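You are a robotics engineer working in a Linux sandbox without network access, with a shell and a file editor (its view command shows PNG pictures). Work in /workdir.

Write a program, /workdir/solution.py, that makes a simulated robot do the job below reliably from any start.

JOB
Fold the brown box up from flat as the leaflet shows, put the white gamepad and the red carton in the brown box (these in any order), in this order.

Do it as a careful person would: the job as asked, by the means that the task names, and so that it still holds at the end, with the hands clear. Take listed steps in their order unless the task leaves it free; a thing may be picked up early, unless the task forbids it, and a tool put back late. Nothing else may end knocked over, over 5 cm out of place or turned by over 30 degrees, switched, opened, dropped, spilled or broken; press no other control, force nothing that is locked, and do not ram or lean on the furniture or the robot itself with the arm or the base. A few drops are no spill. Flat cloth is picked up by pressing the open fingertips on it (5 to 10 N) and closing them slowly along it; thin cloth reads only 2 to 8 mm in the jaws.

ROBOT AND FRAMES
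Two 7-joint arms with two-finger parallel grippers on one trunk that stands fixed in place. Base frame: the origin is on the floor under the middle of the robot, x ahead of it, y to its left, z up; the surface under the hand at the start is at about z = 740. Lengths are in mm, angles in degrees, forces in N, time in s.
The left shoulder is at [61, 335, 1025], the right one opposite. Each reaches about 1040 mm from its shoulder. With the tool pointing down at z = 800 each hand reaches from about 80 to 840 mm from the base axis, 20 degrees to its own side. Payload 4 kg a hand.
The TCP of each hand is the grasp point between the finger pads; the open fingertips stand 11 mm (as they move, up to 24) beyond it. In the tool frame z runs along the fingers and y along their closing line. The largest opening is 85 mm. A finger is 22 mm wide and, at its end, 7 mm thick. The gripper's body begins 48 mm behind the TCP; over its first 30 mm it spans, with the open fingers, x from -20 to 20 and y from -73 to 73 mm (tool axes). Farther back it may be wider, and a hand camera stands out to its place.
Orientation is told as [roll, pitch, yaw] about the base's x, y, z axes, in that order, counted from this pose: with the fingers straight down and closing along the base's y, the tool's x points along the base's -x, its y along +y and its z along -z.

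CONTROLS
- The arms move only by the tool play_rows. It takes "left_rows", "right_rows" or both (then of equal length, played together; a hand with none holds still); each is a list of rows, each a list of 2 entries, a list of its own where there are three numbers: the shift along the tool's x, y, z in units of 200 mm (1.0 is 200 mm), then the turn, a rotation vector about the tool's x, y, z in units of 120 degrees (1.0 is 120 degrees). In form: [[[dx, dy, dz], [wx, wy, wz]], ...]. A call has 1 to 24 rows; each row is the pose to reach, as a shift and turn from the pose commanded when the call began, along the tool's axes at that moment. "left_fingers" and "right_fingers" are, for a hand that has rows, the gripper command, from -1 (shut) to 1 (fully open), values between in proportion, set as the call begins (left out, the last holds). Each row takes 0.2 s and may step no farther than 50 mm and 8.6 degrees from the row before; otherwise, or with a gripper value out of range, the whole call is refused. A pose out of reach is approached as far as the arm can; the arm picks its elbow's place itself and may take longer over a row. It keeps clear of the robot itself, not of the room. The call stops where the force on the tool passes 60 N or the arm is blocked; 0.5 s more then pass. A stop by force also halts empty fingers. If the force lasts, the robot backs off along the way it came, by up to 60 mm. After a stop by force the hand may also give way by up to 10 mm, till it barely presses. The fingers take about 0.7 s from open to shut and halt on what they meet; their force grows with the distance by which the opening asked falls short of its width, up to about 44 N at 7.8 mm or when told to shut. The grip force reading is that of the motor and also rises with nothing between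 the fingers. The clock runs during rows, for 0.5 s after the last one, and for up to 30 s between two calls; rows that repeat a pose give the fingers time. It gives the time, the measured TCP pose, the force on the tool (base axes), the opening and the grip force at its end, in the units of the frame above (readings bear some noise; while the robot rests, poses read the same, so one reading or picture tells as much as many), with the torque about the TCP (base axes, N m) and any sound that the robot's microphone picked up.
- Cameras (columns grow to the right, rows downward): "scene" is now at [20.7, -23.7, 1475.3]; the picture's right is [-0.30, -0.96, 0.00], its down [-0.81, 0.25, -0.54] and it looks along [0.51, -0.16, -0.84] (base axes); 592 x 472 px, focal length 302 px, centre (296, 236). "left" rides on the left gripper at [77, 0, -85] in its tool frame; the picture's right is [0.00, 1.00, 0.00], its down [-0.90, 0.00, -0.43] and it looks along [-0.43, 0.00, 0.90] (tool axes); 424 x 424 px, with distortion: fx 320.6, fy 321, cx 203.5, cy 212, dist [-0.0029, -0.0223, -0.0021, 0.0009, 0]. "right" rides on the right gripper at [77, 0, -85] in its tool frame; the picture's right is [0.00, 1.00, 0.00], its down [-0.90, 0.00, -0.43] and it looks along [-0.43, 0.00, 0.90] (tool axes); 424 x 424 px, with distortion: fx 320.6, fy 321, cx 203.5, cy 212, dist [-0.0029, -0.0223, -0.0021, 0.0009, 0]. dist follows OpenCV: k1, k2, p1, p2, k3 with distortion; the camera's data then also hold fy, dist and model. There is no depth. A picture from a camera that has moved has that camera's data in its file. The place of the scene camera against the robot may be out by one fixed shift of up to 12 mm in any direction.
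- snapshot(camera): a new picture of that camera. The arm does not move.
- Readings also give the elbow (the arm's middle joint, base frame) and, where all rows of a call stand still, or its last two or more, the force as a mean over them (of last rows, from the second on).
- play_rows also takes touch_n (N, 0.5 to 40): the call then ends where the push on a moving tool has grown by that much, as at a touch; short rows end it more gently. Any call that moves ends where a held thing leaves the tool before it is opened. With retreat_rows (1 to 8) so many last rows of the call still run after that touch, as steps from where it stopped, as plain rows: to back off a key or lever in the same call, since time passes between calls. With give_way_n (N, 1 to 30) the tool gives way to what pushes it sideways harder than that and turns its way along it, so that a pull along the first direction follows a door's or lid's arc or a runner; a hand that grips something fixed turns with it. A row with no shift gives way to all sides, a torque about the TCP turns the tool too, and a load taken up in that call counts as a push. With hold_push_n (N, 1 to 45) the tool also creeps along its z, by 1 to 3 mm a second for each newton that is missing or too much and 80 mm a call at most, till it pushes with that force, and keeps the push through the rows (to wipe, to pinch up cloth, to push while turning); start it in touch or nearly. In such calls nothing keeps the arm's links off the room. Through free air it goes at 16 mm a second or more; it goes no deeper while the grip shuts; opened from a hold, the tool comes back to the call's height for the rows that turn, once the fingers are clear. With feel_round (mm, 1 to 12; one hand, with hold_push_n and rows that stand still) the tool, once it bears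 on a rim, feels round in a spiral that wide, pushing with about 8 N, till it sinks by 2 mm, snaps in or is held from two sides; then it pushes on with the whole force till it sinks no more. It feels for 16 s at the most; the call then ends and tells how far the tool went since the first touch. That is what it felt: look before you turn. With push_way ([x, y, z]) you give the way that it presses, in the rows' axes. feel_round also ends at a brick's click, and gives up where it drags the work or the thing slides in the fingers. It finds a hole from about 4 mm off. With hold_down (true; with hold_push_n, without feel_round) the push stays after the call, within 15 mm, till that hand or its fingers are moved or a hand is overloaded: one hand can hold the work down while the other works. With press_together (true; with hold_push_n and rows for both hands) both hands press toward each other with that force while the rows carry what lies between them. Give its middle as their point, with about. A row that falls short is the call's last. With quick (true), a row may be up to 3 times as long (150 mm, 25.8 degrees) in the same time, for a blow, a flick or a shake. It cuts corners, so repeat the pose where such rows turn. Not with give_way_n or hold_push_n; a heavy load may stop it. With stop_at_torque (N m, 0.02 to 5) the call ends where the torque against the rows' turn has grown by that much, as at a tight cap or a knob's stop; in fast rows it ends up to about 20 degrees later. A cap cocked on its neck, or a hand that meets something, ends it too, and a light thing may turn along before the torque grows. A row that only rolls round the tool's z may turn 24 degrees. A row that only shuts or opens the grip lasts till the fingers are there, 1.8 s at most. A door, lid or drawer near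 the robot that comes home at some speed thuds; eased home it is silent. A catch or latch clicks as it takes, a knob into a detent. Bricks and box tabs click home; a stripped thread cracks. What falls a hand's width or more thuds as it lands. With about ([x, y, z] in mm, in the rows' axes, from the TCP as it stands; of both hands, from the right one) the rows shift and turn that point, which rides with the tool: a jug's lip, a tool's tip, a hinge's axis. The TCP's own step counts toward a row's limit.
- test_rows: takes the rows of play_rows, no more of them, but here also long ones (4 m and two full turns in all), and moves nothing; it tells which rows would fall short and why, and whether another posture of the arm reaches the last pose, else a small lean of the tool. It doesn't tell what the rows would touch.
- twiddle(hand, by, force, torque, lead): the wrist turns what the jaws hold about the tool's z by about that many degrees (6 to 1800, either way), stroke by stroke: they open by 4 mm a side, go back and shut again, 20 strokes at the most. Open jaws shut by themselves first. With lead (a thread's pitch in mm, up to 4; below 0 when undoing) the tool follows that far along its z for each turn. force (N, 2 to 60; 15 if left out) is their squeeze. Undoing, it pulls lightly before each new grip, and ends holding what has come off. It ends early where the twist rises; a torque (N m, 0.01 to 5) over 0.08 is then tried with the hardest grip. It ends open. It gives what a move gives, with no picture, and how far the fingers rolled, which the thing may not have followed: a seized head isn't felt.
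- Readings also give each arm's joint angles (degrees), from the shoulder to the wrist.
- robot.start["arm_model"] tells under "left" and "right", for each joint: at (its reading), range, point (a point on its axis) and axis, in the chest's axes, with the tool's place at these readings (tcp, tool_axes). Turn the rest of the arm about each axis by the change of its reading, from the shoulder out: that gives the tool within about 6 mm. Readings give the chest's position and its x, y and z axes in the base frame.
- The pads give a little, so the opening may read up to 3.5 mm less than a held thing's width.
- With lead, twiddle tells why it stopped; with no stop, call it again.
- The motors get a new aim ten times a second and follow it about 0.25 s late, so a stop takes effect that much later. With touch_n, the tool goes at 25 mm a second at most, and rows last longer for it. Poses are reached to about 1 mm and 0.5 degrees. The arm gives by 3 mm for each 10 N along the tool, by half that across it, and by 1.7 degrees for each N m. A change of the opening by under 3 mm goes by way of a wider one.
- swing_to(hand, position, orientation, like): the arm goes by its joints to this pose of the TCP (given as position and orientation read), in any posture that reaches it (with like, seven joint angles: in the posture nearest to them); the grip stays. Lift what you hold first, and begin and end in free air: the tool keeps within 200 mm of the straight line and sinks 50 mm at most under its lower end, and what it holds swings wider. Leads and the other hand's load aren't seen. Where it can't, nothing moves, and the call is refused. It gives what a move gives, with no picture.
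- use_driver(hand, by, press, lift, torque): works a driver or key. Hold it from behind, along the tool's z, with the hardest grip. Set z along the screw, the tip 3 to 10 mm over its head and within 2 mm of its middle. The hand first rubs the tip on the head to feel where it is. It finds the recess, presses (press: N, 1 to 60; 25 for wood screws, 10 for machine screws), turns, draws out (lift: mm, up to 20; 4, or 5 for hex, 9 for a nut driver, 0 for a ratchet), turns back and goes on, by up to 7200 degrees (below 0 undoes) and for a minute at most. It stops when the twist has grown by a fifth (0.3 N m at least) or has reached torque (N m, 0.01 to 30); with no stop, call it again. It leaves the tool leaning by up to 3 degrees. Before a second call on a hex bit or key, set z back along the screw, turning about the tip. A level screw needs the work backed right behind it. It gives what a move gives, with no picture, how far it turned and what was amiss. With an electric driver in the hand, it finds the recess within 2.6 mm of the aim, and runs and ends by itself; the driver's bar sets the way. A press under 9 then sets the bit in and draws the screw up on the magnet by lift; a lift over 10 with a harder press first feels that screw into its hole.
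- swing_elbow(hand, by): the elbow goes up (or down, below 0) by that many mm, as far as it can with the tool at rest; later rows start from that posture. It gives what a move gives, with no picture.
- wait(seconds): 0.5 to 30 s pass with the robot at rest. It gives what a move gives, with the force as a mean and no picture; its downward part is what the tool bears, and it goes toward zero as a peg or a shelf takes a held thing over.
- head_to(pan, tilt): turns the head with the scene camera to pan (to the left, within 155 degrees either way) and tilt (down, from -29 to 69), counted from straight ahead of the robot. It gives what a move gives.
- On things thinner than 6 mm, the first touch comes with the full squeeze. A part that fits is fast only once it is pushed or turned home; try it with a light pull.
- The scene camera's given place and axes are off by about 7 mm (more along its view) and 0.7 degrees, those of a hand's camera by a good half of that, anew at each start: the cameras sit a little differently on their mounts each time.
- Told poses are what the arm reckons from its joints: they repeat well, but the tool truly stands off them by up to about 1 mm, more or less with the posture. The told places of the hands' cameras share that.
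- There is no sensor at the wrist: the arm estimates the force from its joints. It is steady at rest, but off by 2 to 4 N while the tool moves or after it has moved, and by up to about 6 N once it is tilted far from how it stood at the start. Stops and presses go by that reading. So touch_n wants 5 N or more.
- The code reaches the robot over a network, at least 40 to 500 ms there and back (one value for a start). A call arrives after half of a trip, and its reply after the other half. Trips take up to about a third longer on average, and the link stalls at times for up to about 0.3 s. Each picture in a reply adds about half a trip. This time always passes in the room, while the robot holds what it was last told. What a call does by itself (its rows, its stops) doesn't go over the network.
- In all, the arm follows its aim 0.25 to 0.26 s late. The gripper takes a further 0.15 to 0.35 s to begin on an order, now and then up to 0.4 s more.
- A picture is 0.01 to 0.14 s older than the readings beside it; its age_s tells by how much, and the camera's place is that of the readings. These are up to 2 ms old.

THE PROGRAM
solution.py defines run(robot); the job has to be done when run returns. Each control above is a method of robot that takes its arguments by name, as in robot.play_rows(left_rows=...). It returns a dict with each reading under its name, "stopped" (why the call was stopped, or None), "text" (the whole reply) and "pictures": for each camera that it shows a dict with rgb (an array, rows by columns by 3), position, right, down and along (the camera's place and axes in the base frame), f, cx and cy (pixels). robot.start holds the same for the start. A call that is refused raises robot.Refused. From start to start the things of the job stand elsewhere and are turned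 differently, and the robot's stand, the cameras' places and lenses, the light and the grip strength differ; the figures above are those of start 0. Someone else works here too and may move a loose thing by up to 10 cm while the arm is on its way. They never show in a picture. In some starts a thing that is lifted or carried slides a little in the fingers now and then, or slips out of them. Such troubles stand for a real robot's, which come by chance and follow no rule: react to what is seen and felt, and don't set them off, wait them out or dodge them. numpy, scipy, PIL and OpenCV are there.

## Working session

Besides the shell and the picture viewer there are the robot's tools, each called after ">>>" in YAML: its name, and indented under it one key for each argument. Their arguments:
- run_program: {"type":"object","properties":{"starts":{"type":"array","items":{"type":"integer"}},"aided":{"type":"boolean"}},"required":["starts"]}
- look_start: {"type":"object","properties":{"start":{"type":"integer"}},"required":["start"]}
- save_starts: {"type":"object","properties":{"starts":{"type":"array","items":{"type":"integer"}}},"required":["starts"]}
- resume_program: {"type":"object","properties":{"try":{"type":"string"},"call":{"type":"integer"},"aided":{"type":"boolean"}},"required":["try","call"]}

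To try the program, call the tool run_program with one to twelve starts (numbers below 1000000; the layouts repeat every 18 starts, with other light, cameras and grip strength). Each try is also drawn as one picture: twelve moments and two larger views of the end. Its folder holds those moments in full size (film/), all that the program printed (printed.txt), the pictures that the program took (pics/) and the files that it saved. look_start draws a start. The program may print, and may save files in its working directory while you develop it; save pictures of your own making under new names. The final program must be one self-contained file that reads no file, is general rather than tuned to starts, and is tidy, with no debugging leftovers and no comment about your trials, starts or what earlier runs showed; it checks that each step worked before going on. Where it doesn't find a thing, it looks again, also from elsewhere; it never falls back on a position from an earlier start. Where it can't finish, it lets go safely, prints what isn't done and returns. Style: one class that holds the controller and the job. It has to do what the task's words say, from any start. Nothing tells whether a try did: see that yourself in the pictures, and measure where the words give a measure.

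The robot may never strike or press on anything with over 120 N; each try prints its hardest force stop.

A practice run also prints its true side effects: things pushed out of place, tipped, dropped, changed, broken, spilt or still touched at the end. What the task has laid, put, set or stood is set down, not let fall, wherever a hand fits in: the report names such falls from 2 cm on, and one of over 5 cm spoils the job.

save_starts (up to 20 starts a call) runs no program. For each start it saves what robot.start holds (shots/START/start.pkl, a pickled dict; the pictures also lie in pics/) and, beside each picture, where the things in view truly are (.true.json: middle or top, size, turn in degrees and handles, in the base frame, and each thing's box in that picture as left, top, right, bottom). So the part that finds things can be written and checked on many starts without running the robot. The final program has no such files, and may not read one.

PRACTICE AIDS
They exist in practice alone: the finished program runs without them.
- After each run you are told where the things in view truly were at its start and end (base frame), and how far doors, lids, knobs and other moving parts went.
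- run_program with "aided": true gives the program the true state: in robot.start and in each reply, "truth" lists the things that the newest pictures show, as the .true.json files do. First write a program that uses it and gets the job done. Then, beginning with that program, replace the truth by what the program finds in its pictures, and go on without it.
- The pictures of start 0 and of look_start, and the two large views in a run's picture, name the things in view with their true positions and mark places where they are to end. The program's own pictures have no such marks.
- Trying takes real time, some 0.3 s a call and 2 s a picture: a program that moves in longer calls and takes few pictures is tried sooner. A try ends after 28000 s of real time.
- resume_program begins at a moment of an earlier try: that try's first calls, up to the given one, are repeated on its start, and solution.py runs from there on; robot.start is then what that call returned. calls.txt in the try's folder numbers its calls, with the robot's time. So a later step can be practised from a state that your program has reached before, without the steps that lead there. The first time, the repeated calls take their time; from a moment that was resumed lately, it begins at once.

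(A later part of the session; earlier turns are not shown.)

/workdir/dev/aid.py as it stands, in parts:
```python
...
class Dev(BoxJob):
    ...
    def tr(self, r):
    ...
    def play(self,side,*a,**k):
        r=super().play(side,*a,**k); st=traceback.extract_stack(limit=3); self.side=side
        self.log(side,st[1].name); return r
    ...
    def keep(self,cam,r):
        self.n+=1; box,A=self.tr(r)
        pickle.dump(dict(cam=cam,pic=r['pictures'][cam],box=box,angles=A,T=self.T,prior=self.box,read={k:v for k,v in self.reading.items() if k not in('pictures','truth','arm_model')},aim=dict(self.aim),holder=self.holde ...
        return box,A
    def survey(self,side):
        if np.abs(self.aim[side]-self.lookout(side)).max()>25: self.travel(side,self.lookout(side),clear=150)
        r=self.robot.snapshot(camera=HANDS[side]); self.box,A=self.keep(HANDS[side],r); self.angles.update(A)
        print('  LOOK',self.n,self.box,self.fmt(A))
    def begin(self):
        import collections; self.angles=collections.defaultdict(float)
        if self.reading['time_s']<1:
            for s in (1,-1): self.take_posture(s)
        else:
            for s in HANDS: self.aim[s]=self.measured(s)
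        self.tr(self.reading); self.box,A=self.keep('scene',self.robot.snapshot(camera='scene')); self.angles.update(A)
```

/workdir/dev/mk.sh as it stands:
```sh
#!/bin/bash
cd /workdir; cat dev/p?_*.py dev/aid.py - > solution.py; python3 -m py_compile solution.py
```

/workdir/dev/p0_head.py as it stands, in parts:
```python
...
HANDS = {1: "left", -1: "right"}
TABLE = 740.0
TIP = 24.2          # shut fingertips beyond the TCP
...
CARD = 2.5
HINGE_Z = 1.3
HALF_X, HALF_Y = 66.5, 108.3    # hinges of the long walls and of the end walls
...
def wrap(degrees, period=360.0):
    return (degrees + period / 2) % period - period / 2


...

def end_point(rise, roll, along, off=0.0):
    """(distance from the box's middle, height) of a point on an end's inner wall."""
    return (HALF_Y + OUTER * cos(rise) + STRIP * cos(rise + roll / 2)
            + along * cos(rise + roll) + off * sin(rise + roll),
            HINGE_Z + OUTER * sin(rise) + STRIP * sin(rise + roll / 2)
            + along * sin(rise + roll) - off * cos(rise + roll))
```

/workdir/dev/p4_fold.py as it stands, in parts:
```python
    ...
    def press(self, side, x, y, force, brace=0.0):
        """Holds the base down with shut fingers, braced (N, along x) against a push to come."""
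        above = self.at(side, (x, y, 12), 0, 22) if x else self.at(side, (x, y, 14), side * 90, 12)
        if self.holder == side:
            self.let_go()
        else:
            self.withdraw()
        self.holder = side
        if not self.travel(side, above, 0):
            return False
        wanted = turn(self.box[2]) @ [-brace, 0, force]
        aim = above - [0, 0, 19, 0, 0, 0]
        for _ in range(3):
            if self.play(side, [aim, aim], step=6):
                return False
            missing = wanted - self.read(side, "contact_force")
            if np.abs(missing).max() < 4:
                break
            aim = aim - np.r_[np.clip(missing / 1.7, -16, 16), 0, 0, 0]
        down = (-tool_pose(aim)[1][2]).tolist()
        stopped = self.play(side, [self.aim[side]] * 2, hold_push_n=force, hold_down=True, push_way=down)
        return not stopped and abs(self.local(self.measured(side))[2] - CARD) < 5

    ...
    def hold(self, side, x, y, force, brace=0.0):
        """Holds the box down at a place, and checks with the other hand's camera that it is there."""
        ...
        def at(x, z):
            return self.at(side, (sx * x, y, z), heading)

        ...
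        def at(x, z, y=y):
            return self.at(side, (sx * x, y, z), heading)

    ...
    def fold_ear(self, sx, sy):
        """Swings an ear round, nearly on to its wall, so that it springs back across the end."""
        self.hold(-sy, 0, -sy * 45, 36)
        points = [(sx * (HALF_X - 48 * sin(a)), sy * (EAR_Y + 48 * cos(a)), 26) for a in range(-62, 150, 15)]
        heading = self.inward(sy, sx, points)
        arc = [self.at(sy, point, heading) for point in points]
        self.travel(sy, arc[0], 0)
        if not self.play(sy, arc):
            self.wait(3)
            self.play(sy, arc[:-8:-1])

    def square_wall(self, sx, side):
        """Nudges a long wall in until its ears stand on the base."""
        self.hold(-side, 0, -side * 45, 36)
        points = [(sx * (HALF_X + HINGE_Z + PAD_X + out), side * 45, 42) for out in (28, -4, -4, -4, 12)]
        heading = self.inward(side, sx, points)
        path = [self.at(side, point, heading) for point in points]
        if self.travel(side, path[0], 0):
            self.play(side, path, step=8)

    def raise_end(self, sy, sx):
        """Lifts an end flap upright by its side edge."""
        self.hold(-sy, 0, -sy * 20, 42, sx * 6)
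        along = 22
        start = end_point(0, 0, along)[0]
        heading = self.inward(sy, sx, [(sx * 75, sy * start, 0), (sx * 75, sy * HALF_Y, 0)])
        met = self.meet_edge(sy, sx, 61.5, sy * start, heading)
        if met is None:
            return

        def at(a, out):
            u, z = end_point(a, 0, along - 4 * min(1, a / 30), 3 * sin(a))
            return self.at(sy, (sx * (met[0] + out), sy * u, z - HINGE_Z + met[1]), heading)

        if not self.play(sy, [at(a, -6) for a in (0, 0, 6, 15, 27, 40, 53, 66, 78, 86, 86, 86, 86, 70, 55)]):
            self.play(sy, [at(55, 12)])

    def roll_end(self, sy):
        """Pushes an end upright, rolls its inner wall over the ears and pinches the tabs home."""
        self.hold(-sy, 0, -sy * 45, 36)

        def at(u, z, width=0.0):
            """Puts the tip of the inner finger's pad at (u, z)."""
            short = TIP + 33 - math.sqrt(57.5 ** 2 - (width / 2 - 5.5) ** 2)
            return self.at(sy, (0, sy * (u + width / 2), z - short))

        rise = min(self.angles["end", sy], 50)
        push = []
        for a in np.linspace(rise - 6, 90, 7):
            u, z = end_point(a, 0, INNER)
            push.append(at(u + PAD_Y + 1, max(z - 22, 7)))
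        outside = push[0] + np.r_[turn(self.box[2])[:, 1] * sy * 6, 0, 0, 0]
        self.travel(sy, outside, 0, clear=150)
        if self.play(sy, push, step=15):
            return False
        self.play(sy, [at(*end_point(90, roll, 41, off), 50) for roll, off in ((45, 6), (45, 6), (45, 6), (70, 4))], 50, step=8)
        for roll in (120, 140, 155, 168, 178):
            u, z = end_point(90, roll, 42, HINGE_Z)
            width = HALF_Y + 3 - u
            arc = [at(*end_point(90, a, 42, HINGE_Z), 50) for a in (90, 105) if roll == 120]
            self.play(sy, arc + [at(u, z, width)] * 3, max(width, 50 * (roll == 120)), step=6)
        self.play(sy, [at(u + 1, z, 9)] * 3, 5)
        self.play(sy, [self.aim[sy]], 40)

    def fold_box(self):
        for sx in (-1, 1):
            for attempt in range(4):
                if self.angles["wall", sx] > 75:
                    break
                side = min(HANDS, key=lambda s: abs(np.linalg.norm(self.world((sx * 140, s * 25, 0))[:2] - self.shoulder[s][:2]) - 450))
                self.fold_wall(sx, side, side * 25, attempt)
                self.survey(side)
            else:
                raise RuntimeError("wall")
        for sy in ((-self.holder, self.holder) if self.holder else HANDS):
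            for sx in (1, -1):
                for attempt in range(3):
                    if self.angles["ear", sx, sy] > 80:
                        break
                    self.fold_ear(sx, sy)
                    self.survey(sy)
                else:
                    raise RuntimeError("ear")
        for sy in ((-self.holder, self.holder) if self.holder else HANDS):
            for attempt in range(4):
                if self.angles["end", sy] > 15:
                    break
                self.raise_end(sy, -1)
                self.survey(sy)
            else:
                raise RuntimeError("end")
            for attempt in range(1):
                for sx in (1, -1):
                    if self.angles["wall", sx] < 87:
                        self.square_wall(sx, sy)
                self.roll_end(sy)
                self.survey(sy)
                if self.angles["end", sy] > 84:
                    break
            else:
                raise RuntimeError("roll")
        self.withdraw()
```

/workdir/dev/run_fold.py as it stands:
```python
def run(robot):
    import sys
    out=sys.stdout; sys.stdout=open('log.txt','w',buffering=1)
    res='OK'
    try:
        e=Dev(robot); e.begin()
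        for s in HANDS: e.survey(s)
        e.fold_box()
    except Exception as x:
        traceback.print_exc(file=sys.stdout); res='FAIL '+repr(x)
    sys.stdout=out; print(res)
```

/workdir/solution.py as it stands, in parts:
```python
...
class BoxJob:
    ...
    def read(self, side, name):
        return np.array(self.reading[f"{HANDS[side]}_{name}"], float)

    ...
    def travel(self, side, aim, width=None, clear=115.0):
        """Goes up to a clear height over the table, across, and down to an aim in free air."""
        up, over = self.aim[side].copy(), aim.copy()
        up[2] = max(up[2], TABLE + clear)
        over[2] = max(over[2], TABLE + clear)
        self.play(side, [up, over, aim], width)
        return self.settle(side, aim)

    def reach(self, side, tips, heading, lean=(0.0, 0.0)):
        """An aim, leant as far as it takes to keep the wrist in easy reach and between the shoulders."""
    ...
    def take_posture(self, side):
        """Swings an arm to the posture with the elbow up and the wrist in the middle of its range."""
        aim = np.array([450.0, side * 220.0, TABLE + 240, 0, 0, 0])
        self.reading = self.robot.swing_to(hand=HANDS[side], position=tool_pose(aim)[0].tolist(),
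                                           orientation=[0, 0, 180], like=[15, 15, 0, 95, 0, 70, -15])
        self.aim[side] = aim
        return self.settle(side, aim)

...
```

```bash
cd /workdir; python3 - <<'E'
p='dev/p4_fold.py'; s=open(p).read()
a=s.index('        def at(a, out):'); b=s.index('    def roll_end')
s=s[:a]+'''        def at(a, out, under):
            u, z = end_point(a, 0, along - 4 * min(1, a / 30), under)
            return self.at(sy, (sx * (met[0] + out), sy * u, max(z - HINGE_Z, 0) + met[1]), heading)

        first = [at(a, -6 - a / 15, 0) for a in (0, 0, 4, 10, 18, 27, 36, 36)]
        again = [at(36, 10, 0), at(6, 10, 9), at(6, 10, 9)]
        second = [at(a, -6 - a / 30, 9) for a in (6, 6, 15, 27, 40, 53, 66, 78, 86, 86, 86, 86, 70, 55)]
        self.play(sy, first + again + second + [at(55, 12, 9)])

'''+s[b:]
a=s.index('        for roll in (120, 140, 155, 168, 178):'); b=s.index('    def fold_box')
s=s[:a]+'''        self.play(sy, [at(*end_point(90, roll, 42, HINGE_Z), 50) for roll in (90, 105, 120, 120)], step=6)
        for roll in (140, 155):
            u, z = end_point(90, roll, 42, HINGE_Z)
            self.play(sy, [at(u, z, HALF_Y + 3 - u)] * 3, HALF_Y + 3 - u)
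        for width, lift in self.PINCH[attempt]:
            self.play(sy, [at(HALF_Y + 2 - max(width, 9), z + lift, max(width, 9))] * 3, width)
        self.play(sy, [self.aim[sy]], 40)

'''+s[b:]
s=s.replace("def roll_end(self, sy):","PINCH = [((20, 2), (13, 4), (5, 4), (5, -3), (14, -3), (3, -3)), ((20, 5), (26, 5), (14, 7), (20, 7), (3, 7), (3, -3), (14, -3), (3, -3)), ((3, 10), (3, -5))]\n    def roll_end(self, sy, attempt):")
s=s.replace("self.roll_end(sy)","self.roll_end(sy, attempt)").replace("for attempt in range(1):","for attempt in range(3):")
s=s.replace("self.hold(-sy, 0, -sy * 20, 42, sx * 6)","self.hold(-sy, 0, -sy * 40, 42)")
s=s.replace("0, -sy * 45, 36)","0, -sy * 40, 42)").replace("0, -side * 45, 36)","0, -side * 40, 42)")
s=s.replace('''                    raise RuntimeError("ear")
        for sy in ((-self.holder, self.holder) if self.holder else HANDS):''','''                    raise RuntimeError("ear")
        for sy in ((-self.holder, self.holder) if self.holder else HANDS):''')
s=s.replace("        aim = above - [0, 0, 19, 0, 0, 0]\n","        aim = above - [0, 0, 8 + force / 2, 0, 0, 0]\n")
open(p,'w').write(s)
open('dev/p5_items.py','w').write('''
    # ----------------------------------------------------------------- packing

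    def pick(self, name):
        """Grips a thing and lifts it; returns the height of the fingertips over its foot, or None."""
        x, y, yaw, foot, (length, breadth, height) = self.items[name]
        width, heading = (length, yaw + 90) if length < 70 else (breadth, yaw)
        heading = 70 + wrap(heading - 70, 180)
        over = height - 15
        grip = self.reach(-1, np.array([x, y, foot + over - shortfall(width)]), heading)
        above = grip + [0, 0, 45, 0, 0, 0]
        self.travel(-1, above, min(width + 26, 85), clear=150)
        if self.play(-1, [grip, grip], step=5, touch_n=8):
            self.play(-1, [above])
            return None
        self.play(-1, [grip], width - 12)
        self.play(-1, [grip + [0, 0, 95, 0, 0, 0]], step=20)
        return over if abs(self.read(-1, "grip_width") - width) < 6 else None

    def place(self, name, over, y):
        width = float(self.read(-1, "grip_width"))
        rest = self.at(-1, (0, y, CARD + over - shortfall(width)), 90)
        for _ in range(2):
            self.play(-1, [rest + [0, 0, 92, 0, 0, 0]] * 2, step=25)
        if self.read(-1, "grip_width") < width - 5:
            return False
        self.play(-1, [rest - [0, 0, 6, 0, 0, 0]], step=5, touch_n=6)
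        self.play(-1, [self.aim[-1]], width + 8)
        self.play(-1, [rest + [0, 0, 92, 0, 0, 0]], step=20)

    def pack(self):
        self.travel(1, np.array([350.0, 330, TABLE + 300, 0, 0, 0]))
        for name, y in (("white gamepad", 23), ("red carton", -68)):
            for attempt in range(3):
                self.locate(name)
                over = self.pick(name)
                if over is not None and self.place(name, over, y) is not False:
                    break
            self.survey(-1)
''')
p='dev/p0_head.py'; s=open(p).read()
s=s.replace('''def end_point(''','''def shortfall(width):
    """How far the fingertips at this opening stay behind the shut ones."""
    return TIP + 33 - math.sqrt(57.5 ** 2 - (width / 2 - 5.5) ** 2)


def end_point(''')
open(p,'w').write(s)
p='dev/p4_fold.py'; s=open(p).read()
s=s.replace('''            short = TIP + 33 - math.sqrt(57.5 ** 2 - (width / 2 - 5.5) ** 2)
            return self.at(sy, (0, sy * (u + width / 2), z - short))''','''            return self.at(sy, (0, sy * (u + width / 2), z - shortfall(width)))''')
open(p,'w').write(s)
p='dev/aid.py'; s=open(p).read()
s=s.replace('''    def begin(self):''','''    def locate(self,name):
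        self.reading=self.robot.head_to(pan=-25,tilt=55); self.keep('scene',self.robot.snapshot(camera='scene'))
        c=self.T[name]['centre'] if name in self.T else [500,-370]
        for k in range(2):
            self.travel(-1,self.reach(-1,np.array([c[0]-10,c[1]+10,TABLE+(210,130)[k]]),(0,60)[k]),85,clear=150)
            self.keep('right',self.robot.snapshot(camera='right')); t=self.T[name]; c=t['centre']
        self.items[name]=(c[0],c[1],t['yaw'],t['foot_top_z'][0],t['size']); print('  ITEM',self.n,t)
    def begin(self):''')
s=s.replace('''            for s in (1,-1): self.take_posture(s)
''','''            self.tr(self.reading)
            for s in (1,-1): self.take_posture(s)
            self.reading=self.robot.head_to(pan=-10,tilt=55)
''')
open(p,'w').write(s)
p='dev/run_fold.py'; s=open(p).read()
s=s.replace("e.fold_box()","e.fold_box(); e.pack()")
open(p,'w').write(s)
E
dev/mk.sh < dev/run_fold.py; grep -n "head_to" -r runs/*/solution.py dev/*.py | head -3
```

```text
dev/aid.py:41:        self.reading=self.robot.head_to(pan=-25,tilt=55); self.keep('scene',self.robot.snapshot(camera='scene'))
dev/aid.py:52:            self.reading=self.robot.head_to(pan=-10,tilt=55)
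```

>>> run_program:
  starts: [2,12,15,9]
  aided: true

```text
start 2: the program ran to its end; ended at 432 s after 165 calls; force stops 0; side effects: return box is still touched; picture: runs/028_start2/film.png
truly, at the start (base frame, mm): brown box middle [434.0, -15.0, 741.0], turned -87.0 degrees; white gamepad middle [491.0, -409.0, 752.0], turned -12.0 degrees; brown box inside top [438.0, -14.0, 743.0], turned -87.0 degrees; red carton middle [642.0, -335.0, 755.0], turned -66.0 degrees; brown box right inner wall middle [445.0, -224.0, 741.0], turned to 0.0 degrees (shut 90.0, open 0.0); brown box back wall middle [532.0, -10.0, 741.0], turned to 0.0 degrees (shut 90.0, open 0.0); brown box left outer wall middle [427.0, 125.0, 741.0], turned to 0.0 degrees (shut 90.0, open 0.0); brown box left back ear middle [524.0, 125.0, 741.0], turned to 0.0 degrees (shut 90.0, open 0.0); brown box right wall top middle [443.0, -189.0, 741.0], turned to 0.0 degrees (shut 90.0, open 0.0); brown box left wall top middle [425.0, 160.0, 741.0], turned to 0.0 degrees (shut 90.0, open 0.0); brown box front wall middle [336.0, -20.0, 741.0], turned to 0.0 degrees (shut 90.0, open 0.0); brown box left front ear middle [331.0, 115.0, 741.0], turned to 0.0 degrees (shut 90.0, open 0.0); brown box left inner wall middle [424.0, 194.0, 741.0], turned to 0.0 degrees (shut 90.0, open 0.0); brown box right outer wall middle [441.0, -154.0, 741.0], turned to 0.0 degrees (shut 90.0, open 0.0); brown box right front ear middle [344.0, -154.0, 741.0], turned to 0.0 degrees (shut 90.0, open 0.0); brown box right back ear middle [538.0, -144.0, 741.0], turned to 0.0 degrees (shut 90.0, open 0.0)
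truly, at the end (base frame, mm): brown box middle [449.0, -13.0, 741.0], turned -85.0 degrees; white gamepad middle [491.0, -409.0, 752.0], turned -12.0 degrees; brown box inside top [453.0, -13.0, 743.0], turned -85.0 degrees; red carton middle [642.0, -335.0, 755.0], turned -66.0 degrees; brown box left inner wall middle [441.0, 88.0, 775.0], turned to 99.4 degrees (shut 90.0, open 0.0); brown box left outer wall middle [440.0, 95.0, 773.0], turned to 89.6 degrees (shut 90.0, open 0.0); brown box left wall top middle [440.0, 92.0, 805.0], turned to 79.8 degrees (shut 90.0, open 0.0); brown box left back ear middle [478.0, 95.0, 773.0], turned to 89.6 degrees (shut 90.0, open 0.0); brown box front wall middle [382.0, -18.0, 773.0], turned to 89.5 degrees (shut 90.0, open 0.0); brown box back wall middle [517.0, -7.0, 773.0], turned to 87.0 degrees (shut 90.0, open 0.0); brown box right front ear middle [420.0, -117.0, 772.0], turned to 96.7 degrees (shut 90.0, open 0.0); brown box right back ear middle [495.0, -113.0, 773.0], turned to 92.1 degrees (shut 90.0, open 0.0); brown box right outer wall middle [460.0, -151.0, 751.0], turned to 17.2 degrees (shut 90.0, open 0.0); brown box right wall top middle [463.0, -184.0, 761.0], turned to 0.7 degrees (shut 90.0, open 0.0); brown box right inner wall middle [465.0, -217.0, 772.0], turned to 1.0 degrees (shut 90.0, open 0.0); red tube cap middle [405.0, 291.0, 750.0], turned 90.0 degrees
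truly, parts that move: brown box right inner wall turns from 90 (shut) to 0 (open) degrees: 0 at the start, -0.2 to 1 on the way, 1 at the end; brown box back wall turns from 90 (shut) to 0 (open) degrees: 0 at the start, 0 to 145.9 on the way, 87 at the end; brown box left outer wall turns from 90 (shut) to 0 (open) degrees: 0 at the start, 0 to 90.5 on the way, 89.6 at the end; brown box left back ear turns from 90 (shut) to 0 (open) degrees: 0 at the start, -26.4 to 159.2 on the way, 89.6 at the end; brown box right wall top turns from 90 (shut) to 0 (open) degrees: 0 at the start, -0.7 to 0.7 on the way, 0.7 at the end; brown box left wall top turns from 90 (shut) to 0 (open) degrees: 0 at the start, -0.1 to 98.8 on the way, 79.8 at the end; brown box front wall turns from 90 (shut) to 0 (open) degrees: 0 at the start, 0 to 150 on the way, 89.5 at the end; brown box left front ear turns from 90 (shut) to 0 (open) degrees: 0 at the start, -40.6 to 161.3 on the way, 89.6 at the end
FAIL RuntimeError('end')

start 12: the program ran to its end; ended at 467 s after 217 calls; force stops 1, the hardest at 60 N; side effects: none; picture: runs/028_start12/film.png
truly, at the start (base frame, mm): brown box middle [480.0, 6.0, 741.0], turned 142.0 degrees; white gamepad middle [447.0, -415.0, 752.0], turned -28.0 degrees; brown box inside top [478.0, 3.0, 743.0], turned 142.0 degrees; red carton middle [468.0, -309.0, 755.0], turned -79.0 degrees; brown box right outer wall middle [370.0, 92.0, 741.0], turned to 0.0 degrees (shut 90.0, open 0.0); brown box front wall middle [541.0, 83.0, 741.0], turned to 0.0 degrees (shut 90.0, open 0.0); brown box right front ear middle [434.0, 165.0, 741.0], turned to 0.0 degrees (shut 90.0, open 0.0); brown box right wall top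 middle [342.0, 113.0, 741.0], turned to 0.0 degrees (shut 90.0, open 0.0); brown box right inner wall middle [315.0, 134.0, 741.0], turned to 0.0 degrees (shut 90.0, open 0.0); brown box back wall middle [420.0, -72.0, 741.0], turned to 0.0 degrees (shut 90.0, open 0.0); brown box right back ear middle [315.0, 12.0, 741.0], turned to 0.0 degrees (shut 90.0, open 0.0); red tube cap middle [405.0, 291.0, 750.0], turned 90.0 degrees; brown box left front ear middle [646.0, -1.0, 741.0], turned to 0.0 degrees (shut 90.0, open 0.0); brown box left outer wall middle [591.0, -80.0, 741.0], turned to 0.0 degrees (shut 90.0, open 0.0); swab tube middle [405.0, 354.0, 780.0], turned -90.0 degrees; brown box left back ear middle [527.0, -153.0, 741.0], turned to 0.0 degrees (shut 90.0, open 0.0)
truly, at the end (base frame, mm): brown box middle [492.0, 15.0, 741.0], turned 141.0 degrees; white gamepad middle [457.0, -280.0, 752.0], turned -31.0 degrees; brown box inside top [489.0, 12.0, 743.0], turned 141.0 degrees; red carton middle [547.0, -30.0, 758.0], turned 51.0 degrees; brown box left wall top middle [574.0, -51.0, 805.0], turned to 80.5 degrees (shut 90.0, open 0.0); brown box left inner wall middle [571.0, -48.0, 775.0], turned to 98.8 degrees (shut 90.0, open 0.0); brown box left outer wall middle [576.0, -53.0, 773.0], turned to 89.6 degrees (shut 90.0, open 0.0); brown box left front ear middle [597.0, -21.0, 773.0], turned to 89.6 degrees (shut 90.0, open 0.0); brown box front wall middle [534.0, 68.0, 773.0], turned to 87.3 degrees (shut 90.0, open 0.0); brown box back wall middle [450.0, -37.0, 773.0], turned to 89.7 degrees (shut 90.0, open 0.0); card box leaflet middle [833.0, -70.0, 873.0], turned -97.0 degrees; brown box right wall top middle [410.0, 81.0, 805.0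], turned to 80.3 degrees (shut 90.0, open 0.0); swab tube middle [405.0, 354.0, 780.0], turned -90.0 degrees; brown box right inner wall middle [413.0, 79.0, 775.0], turned to 99.0 degrees (shut 90.0, open 0.0); brown box right front ear middle [434.0, 111.0, 773.0], turned to 89.6 degrees (shut 90.0, open 0.0); brown box right outer wall middle [407.0, 83.0, 773.0], turned to 89.6 degrees (shut 90.0, open 0.0)
truly, parts that move: brown box right outer wall turns from 90 (shut) to 0 (open) degrees: 0 at the start, 0 to 90.4 on the way, 89.6 at the end; brown box front wall turns from 90 (shut) to 0 (open) degrees: 0 at the start, 0 to 147 on the way, 87.3 at the end; brown box right front ear turns from 90 (shut) to 0 (open) degrees: 0 at the start, -27.9 to 159.1 on the way, 89.6 at the end; brown box right wall top turns from 90 (shut) to 0 (open) degrees: 0 at the start, -0.4 to 99.6 on the way, 80.3 at the end; brown box right inner wall turns from 90 (shut) to 0 (open) degrees: 0 at the start, 0 to 109.1 on the way, 99 at the end; brown box back wall turns from 90 (shut) to 0 (open) degrees: 0 at the start, 0 to 150.3 on the way, 89.7 at the end; brown box right back ear turns from 90 (shut) to 0 (open) degrees: 0 at the start, -42 to 163.8 on the way, 89.6 at the end; brown box left front ear turns from 90 (shut) to 0 (open) degrees: 0 at the start, -27.9 to 160 on the way, 89.6 at the end
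OK

start 15: the program ran to its end; ended at 568 s after 236 calls; force stops 0; side effects: none; picture: runs/028_start15/film.png
truly, at the start (base frame, mm): brown box middle [576.0, -56.0, 741.0], turned -129.0 degrees; white gamepad middle [632.0, -408.0, 752.0], turned -125.0 degrees; brown box inside top [579.0, -58.0, 743.0], turned -129.0 degrees; red carton middle [702.0, -245.0, 755.0], turned 85.0 degrees; brown box right back ear middle [566.0, -221.0, 741.0], turned to 0.0 degrees (shut 90.0, open 0.0); brown box right inner wall middle [444.0, -218.0, 741.0], turned to 0.0 degrees (shut 90.0, open 0.0); brown box right wall top middle [466.0, -191.0, 741.0], turned to 0.0 degrees (shut 90.0, open 0.0); brown box right outer wall middle [487.0, -164.0, 741.0], turned to 0.0 degrees (shut 90.0, open 0.0); brown box front wall middle [500.0, 6.0, 741.0], turned to 0.0 degrees (shut 90.0, open 0.0); red tube cap middle [455.0, 241.0, 750.0], turned 90.0 degrees; brown box left front ear middle [586.0, 110.0, 741.0], turned to 0.0 degrees (shut 90.0, open 0.0); swab tube middle [455.0, 304.0, 780.0], turned -90.0 degrees; brown box back wall middle [652.0, -117.0, 741.0], turned to 0.0 degrees (shut 90.0, open 0.0); brown box right front ear middle [416.0, -99.0, 741.0], turned to 0.0 degrees (shut 90.0, open 0.0); brown box left outer wall middle [664.0, 53.0, 741.0], turned to 0.0 degrees (shut 90.0, open 0.0); brown box left wall top middle [686.0, 80.0, 741.0], turned to 0.0 degrees (shut 90.0, open 0.0)
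truly, at the end (base frame, mm): brown box middle [589.0, -66.0, 741.0], turned -131.0 degrees; white gamepad middle [604.0, -47.0, 755.0], turned -131.0 degrees; brown box inside top [592.0, -68.0, 743.0], turned -131.0 degrees; red carton middle [544.0, -117.0, 758.0], turned 139.0 degrees; brown box right wall top middle [520.0, -145.0, 805.0], turned to 79.4 degrees (shut 90.0, open 0.0); brown box right inner wall middle [523.0, -143.0, 775.0], turned to 99.8 degrees (shut 90.0, open 0.0); brown box right outer wall middle [518.0, -148.0, 773.0], turned to 89.6 degrees (shut 90.0, open 0.0); brown box back wall middle [639.0, -109.0, 773.0], turned to 90.5 degrees (shut 90.0, open 0.0); brown box front wall middle [538.0, -22.0, 773.0], turned to 88.4 degrees (shut 90.0, open 0.0); brown box left wall top middle [657.0, 14.0, 805.0], turned to 79.8 degrees (shut 90.0, open 0.0); brown box left inner wall middle [655.0, 11.0, 775.0], turned to 99.4 degrees (shut 90.0, open 0.0); swab tube middle [455.0, 304.0, 780.0], turned -90.0 degrees; brown box left back ear middle [685.0, -9.0, 772.0], turned to 89.6 degrees (shut 90.0, open 0.0); brown box left outer wall middle [659.0, 17.0, 773.0], turned to 89.6 degrees (shut 90.0, open 0.0); brown box left front ear middle [629.0, 39.0, 773.0], turned to 89.6 degrees (shut 90.0, open 0.0); dusting brush middle [455.0, 430.0, 777.0], turned -90.0 degrees
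truly, parts that move: brown box right back ear turns from 90 (shut) to 0 (open) degrees: 0 at the start, -22.4 to 159.2 on the way, 89.6 at the end; brown box right inner wall turns from 90 (shut) to 0 (open) degrees: 0 at the start, -0.4 to 101.1 on the way, 99.8 at the end; brown box right wall top turns from 90 (shut) to 0 (open) degrees: 0 at the start, -0.3 to 98.3 on the way, 79.4 at the end; brown box right outer wall turns from 90 (shut) to 0 (open) degrees: 0 at the start, 0 to 90.4 on the way, 89.6 at the end; brown box front wall turns from 90 (shut) to 0 (open) degrees: 0 at the start, 0 to 148.1 on the way, 88.4 at the end; brown box left front ear turns from 90 (shut) to 0 (open) degrees: 0 at the start, -32.8 to 159.4 on the way, 89.6 at the end; brown box back wall turns from 90 (shut) to 0 (open) degrees: 0 at the start, 0 to 144.5 on the way, 90.5 at the end; brown box right front ear turns from 90 (shut) to 0 (open) degrees: 0 at the start, -32.8 to 160.9 on the way, 89.6 at the end
OK

start 9: the program ran to its end; ended at 70 s after 39 calls; force stops 0; side effects: none; picture: runs/028_start9/film.png
truly, at the start (base frame, mm): brown box middle [637.0, -93.0, 741.0], turned 107.0 degrees; white gamepad middle [572.0, -384.0, 752.0], turned -7.0 degrees; brown box inside top [633.0, -95.0, 743.0], turned 107.0 degrees; red carton middle [711.0, -429.0, 755.0], turned -27.0 degrees; brown box right back ear middle [504.0, 6.0, 741.0], turned to 0.0 degrees (shut 90.0, open 0.0); brown box right inner wall middle [574.0, 106.0, 741.0], turned to 0.0 degrees (shut 90.0, open 0.0); brown box right wall top middle [585.0, 73.0, 741.0], turned to 0.0 degrees (shut 90.0, open 0.0); brown box right outer wall middle [595.0, 40.0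, 741.0], turned to 0.0 degrees (shut 90.0, open 0.0); red tube cap middle [505.0, 241.0, 750.0], turned 90.0 degrees; brown box back wall middle [543.0, -123.0, 741.0], turned to 0.0 degrees (shut 90.0, open 0.0); swab tube middle [505.0, 304.0, 780.0], turned -90.0 degrees; brown box left back ear middle [585.0, -251.0, 741.0], turned to 0.0 degrees (shut 90.0, open 0.0); brown box right front ear middle [689.0, 64.0, 741.0], turned to 0.0 degrees (shut 90.0, open 0.0)
truly, at the end (base frame, mm): brown box middle [649.0, -100.0, 741.0], turned 107.0 degrees; white gamepad middle [572.0, -384.0, 752.0], turned -7.0 degrees; brown box inside top [645.0, -101.0, 743.0], turned 107.0 degrees; red carton middle [711.0, -429.0, 755.0], turned -27.0 degrees; brown box right outer wall middle [607.0, 34.0, 742.0], turned to 0.2 degrees (shut 90.0, open 0.0); brown box left outer wall middle [690.0, -234.0, 742.0], turned to 0.0 degrees (shut 90.0, open 0.0); brown box right wall top middle [597.0, 67.0, 742.0], turned to -0.0 degrees (shut 90.0, open 0.0); brown box left wall top middle [700.0, -267.0, 742.0], turned to 0.0 degrees (shut 90.0, open 0.0); brown box right inner wall middle [587.0, 100.0, 742.0], turned to -0.0 degrees (shut 90.0, open 0.0); brown box right front ear middle [701.0, 58.0, 742.0], turned to 0.0 degrees (shut 90.0, open 0.0); brown box left inner wall middle [711.0, -300.0, 742.0], turned to 0.0 degrees (shut 90.0, open 0.0); brown box left front ear middle [781.0, -200.0, 742.0], turned to 0.1 degrees (shut 90.0, open 0.0); brown box left back ear middle [596.0, -257.0, 742.0], turned to 0.0 degrees (shut 90.0, open 0.0); brown box right back ear middle [516.0, 0.0, 742.0], turned to 0.0 degrees (shut 90.0, open 0.0); brown box front wall middle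 [742.0, -71.0, 742.0], turned to 0.1 degrees (shut 90.0, open 0.0); brown box back wall middle [555.0, -129.0, 742.0], turned to 0.0 degrees (shut 90.0, open 0.0)
truly, parts that move: brown box right back ear turns from 90 (shut) to 0 (open) degrees: 0 at the start, 0 to 0 on the way, 0 at the end; brown box right inner wall turns from 90 (shut) to 0 (open) degrees: 0 at the start, 0 to 0 on the way, -0 at the end; brown box right wall top turns from 90 (shut) to 0 (open) degrees: 0 at the start, 0 to 0 on the way, -0 at the end; brown box right outer wall turns from 90 (shut) to 0 (open) degrees: 0 at the start, 0 to 0.2 on the way, 0.2 at the end; brown box back wall turns from 90 (shut) to 0 (open) degrees: 0 at the start, 0 to 0 on the way, 0 at the end; brown box left back ear turns from 90 (shut) to 0 (open) degrees: 0 at the start, 0 to 0 on the way, 0 at the end; brown box right front ear turns from 90 (shut) to 0 (open) degrees: 0 at the start, 0 to 0 on the way, 0 at the end; brown box left outer wall turns from 90 (shut) to 0 (open) degrees: 0 at the start, 0 to 0.1 on the way, 0 at the end
FAIL RuntimeError('could not hold the box down')
```

```bash
cd /workdir; ls -d runs/0[23]* | tail -4
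```

```text
runs/028_start12
runs/028_start15
runs/028_start2
runs/028_start9
```

```bash
cd /workdir; cut -c1-170 runs/028_start9/log.txt | head -24; echo ....; grep -n "roll_end\|raise_end\|LOOK" runs/028_start2/log.txt | sed 's/q7 [-0-9]* el[-0-9]*//' | tail -32 | cut -c1-200
```

```text
19 travel l [  9.8 119.6 210. ] e0.4 F[-0.2 -0.4  0.2] w85.3 q7 -45 el174 F0 N0 [0. 0. 0.]
  LOOK 2 [637. -93.  17.] F0 N0
22 travel r [   9.6 -119.6  209.7] e0.6 F[-0.1 -0.7 -0.1] w85.3 q7 6 el-272 F0 N0 [0. 0. 0.]
  LOOK 3 [637. -93.  17.] F0 N0
25 travel l [35.3 45.2 11.7] e0.5 F[-1.3 -1.1  0.6] w0.0 q7 -29 el209 F0 N0 [0. 0. 0.]
27 press l [37.  42.6  3.6] e20.8 F[-8.   6.8 26.5] w0.0 q7 -28 el210 F0 N0 [ 2. -2.  0.]
29 press l [37.  42.7  3.6] e31.9 F[ 0.3  1.7 32.7] w0.0 q7 -27 el214 F0 N0 [ 2. -2.  0.]
30 press l [37.1 42.7  3.6] e38.1 F[ 0.4  1.8 39.5] w0.0 q7 -27 el216 F0 N0 [ 2. -2.  0.]
31 press l [38.1 42.5  5. ] e0.0 F[-1.4 -0.   3.2] w0.0 q7 -26 el217 F0 N0 [ 3. -2.  0.] stopped in row 2 (left hand): the arm was blocked (hand on something outside); th
33 let_go l [37.3 42.4 16.6] e2.5 F[-1.6 -1.2 -0.9] w0.0 q7 -27 el216 F0 N0 [ 3. -2.  0.]
35 travel l [  9.7 119.3 208.8] e1.4 F[-0.2 -1.5  0.8] w0.0 q7 -45 el174 F0 N0 [ 3. -2.  0.]
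  LOOK 4 [640. -95.  17.] F0 N0
38 travel l [35.3 44.  11.3] e1.2 F[-0.5 -0.2  1.1] w0.0 q7 -30 el206 F0 N0 [0. 0. 0.]
39 press l [36.5 42.9  3.4] e20.6 F[-9.2  7.3 29.6] w0.0 q7 -29 el207 F0 N0 [ 2. -1.  0.]
40 press l [36.5 42.8  3.5] e30.2 F[ 1.1  1.5 32.9] w0.0 q7 -28 el211 F0 N0 [ 2. -1.  0.]
42 press l [36.4 42.6  3.3] e35.9 F[ 0.9  1.6 37.8] w0.0 q7 -28 el212 F0 N0 [ 2. -1.  0.]
43 press l [37.2 42.5  4.7] e0.0 F[-2.   0.6  3.3] w0.0 q7 -28 el214 F0 N0 [ 3. -1.  0.] stopped in row 2 (left hand): the arm was blocked (hand on something outside); th
44 let_go l [37.1 42.6 16.7] e2.0 F[-0.8 -1.2 -0.7] w0.0 q7 -28 el214 F0 N0 [ 3. -1.  0.]
47 travel l [  9.4 119.1 209.1] e1.4 F[-0.  -1.1  0.4] w0.0 q7 -45 el173 F0 N0 [ 3. -1.  0.]
  LOOK 5 [643. -96.  17.] F0 N0
49 travel l [34.7 44.5 10.2] e1.9 F[-1.5 -1.4 -0.4] w0.0 q7 -30 el205 F0 N0 [0. 0. 0.]
51 press l [37.2 42.2  3.6] e20.9 F[-7.7  7.1 27.4] w0.0 q7 -29 el207 F0 N0 [ 2. -2.  0.]
52 press l [37.3 42.3  3.6] e31.6 F[-1.3  2.1 34.2] w0.0 q7 -28 el211 F0 N0 [ 2. -2.  0.]
54 press l [37.6 42.3  4.8] e0.0 F[-3.   0.6  5.1] w0.0 q7 -28 el213 F0 N0 [ 2. -2.  0.] stopped in row 3 (left hand): the arm was blocked (hand on something outside); th
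....
46:  LOOK 8 [435. -15.   2.] F87 N89 L[-12 -20|0 0 0] R[-12 -20|0 0 0]
52:  LOOK 9 [435. -15.   1.] F80 N89 L[-12 -20|0 0 0] R[92 -20|0 0 0]
58:  LOOK 10 [438. -13.   3.] F80 N81 L[-12 -20|0 0 0] R[92 97|0 1 0]
66:  LOOK 11 [438. -13.   3.] F80 N81 L[-12 -20|0 0 0] R[92 97|0 1 0]
72:  LOOK 12 [438. -13.   3.] F80 N81 L[91 -20|0 0 0] R[92 97|0 1 0]
78:  LOOK 13 [438. -13.   3.] F80 N83 L[91 94|0 0 0] R[92 97|0 1 0]
83:260 raise_end l [-84.8 165.7  67.5] e0.7 F[ 0.9  0.8 -0.5] w0.0  F80 N83 L[91 93|0 1 0] R[92 97|0 1 0] [ 1.  0. -1.]
85:  LOOK 14 [439. -13.   2.] F80 N83 L[91 93|0 1 0] R[92 97|0 1 0]
90:279 raise_end l [-85.8 165.8  66.9] e0.6 F[ 1.2 -0.2  0.3] w0.0  F80 N83 L[91 93|36 1 1] R[92 97|0 1 0] [ 3.  0. -1.]
92:  LOOK 15 [442. -13.   1.] F80 N83 L[91 93|36 1 1] R[92 97|0 1 0]
98:310 roll_end l [  0.3 116.2 107.5] e0.3 F[0.6 1.2 1.2] w0.0  F87 N90 L[91 93|89 5 4] R[92 97|0 0 0] [0. 0. 0.]
99:312 roll_end l [ 0.8 92.2 84.8] e0.8 F[0.8 2.3 3.5] w50.3  F87 N90 L[92 93|90 51 13] R[92 97|0 0 0] [0. 0. 0.]
100:315 roll_end l [ 0.4 90.1 45.9] e1.4 F[-0.6 -1.9  4.1] w50.3  F87 N90 L[91 93|90 98 13] R[92 97|0 0 0] [0. 0. 0.]
101:317 roll_end l [ 0.4 92.  34.8] e1.1 F[ 0.6 -2.9  3.1] w38.1  F87 N90 L[90 92|90 99 35] R[92 97|0 0 0] [0. 0. 0.]
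102:318 roll_end l [ 0.7 96.1 28.6] e1.4 F[-0.7 -2.9  2.4] w29.2  F87 N90 L[90 92|90 99 51] R[92 97|0 0 0] [0. 0. 0.]
103:320 roll_end l [  0.6 100.4  29.5] e1.0 F[-1.3 -1.3  1. ] w20.1  F87 N90 L[90 90|89 93 70] R[92 97|0 0 0] [0. 0. 0.]
104:322 roll_end l [  0.7 101.5  31.7] e2.5 F[ 0.7 -4.7  0.7] w18.0  F87 N90 L[90 90|89 88 77] R[92 97|0 0 0] [0. 0. 0.]
105:324 roll_end l [  0.6 105.4  33.7] e1.4 F[ 1.  -2.4  3.1] w9.2  F87 N90 L[90 90|90 70 110] R[92 97|0 0 0] [0. 0. 0.]
106:325 roll_end l [  0.6 105.4  33.7] e8.2 F[-1.8  0.9 17.7] w9.2  F87 N90 L[90 90|90 71 109] R[92 97|0 0 0] [0. 0. 0.]
107:327 roll_end l [  0.6 103.3  25.6] e0.7 F[-1.1  0.   1.5] w14.5  F87 N90 L[90 90|90 78 102] R[92 97|0 0 0] [0. 0. 0.]
108:328 roll_end l [  0.8 105.2  25.9] e1.1 F[ 0.4 -1.6  1.5] w9.5  F87 N90 L[90 90|90 79 102] R[92 97|0 0 0] [0. 0. 0.]
109:330 roll_end l [  0.5 105.3  26.2] e1.0 F[ 0.7 -1.2  1.8] w40.5  F87 N90 L[90 90|90 79 100] R[92 97|0 0 0] [0. 0. 0.]
111:  LOOK 16 [442. -13.   1.] F87 N90 L[90 90|90 79 100] R[92 97|0 0 0]
119:  LOOK 17 [442. -13.   1.] F87 N90 L[90 90|90 79 100] R[92 97|0 0 0]
124:369 raise_end r [ -85.7 -166.5   67.3] e0.6 F[ 0.2  0.3 -0.4] w0.0  F87 N90 L[90 90|90 80 100] R[92 97|2 1 1] [2. 0. 1.]
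126:  LOOK 18 [444. -13.   2.] F87 N90 L[90 90|90 80 100] R[92 97|2 1 1]
131:388 raise_end r [ -86.5 -165.4   67.1] e0.9 F[-0.1 -1.5 -0.9] w0.0  F87 N90 L[90 90|90 80 100] R[92 97|4 0 0] [1. 0. 1.]
133:  LOOK 19 [445. -13.   3.] F87 N90 L[90 90|90 80 100] R[92 97|4 0 0]
138:408 raise_end r [ -87.  -166.5   67.5] e0.6 F[ 0.3 -1.2  1.3] w0.0  F87 N90 L[90 90|90 80 100] R[92 97|11 1 1] [2. 0. 1.]
140:  LOOK 20 [447. -13.   4.] F87 N90 L[90 90|90 80 100] R[92 97|11 1 1]
145:428 raise_end r [ -87.4 -166.    67.4] e0.2 F[ 0.2  0.7 -1.8] w0.0  F87 N90 L[90 90|90 80 99] R[92 97|17 1 1] [2. 0. 1.]
147:  LOOK 21 [449. -13.   5.] F87 N90 L[90 90|90 80 99] R[92 97|17 1 1]
```

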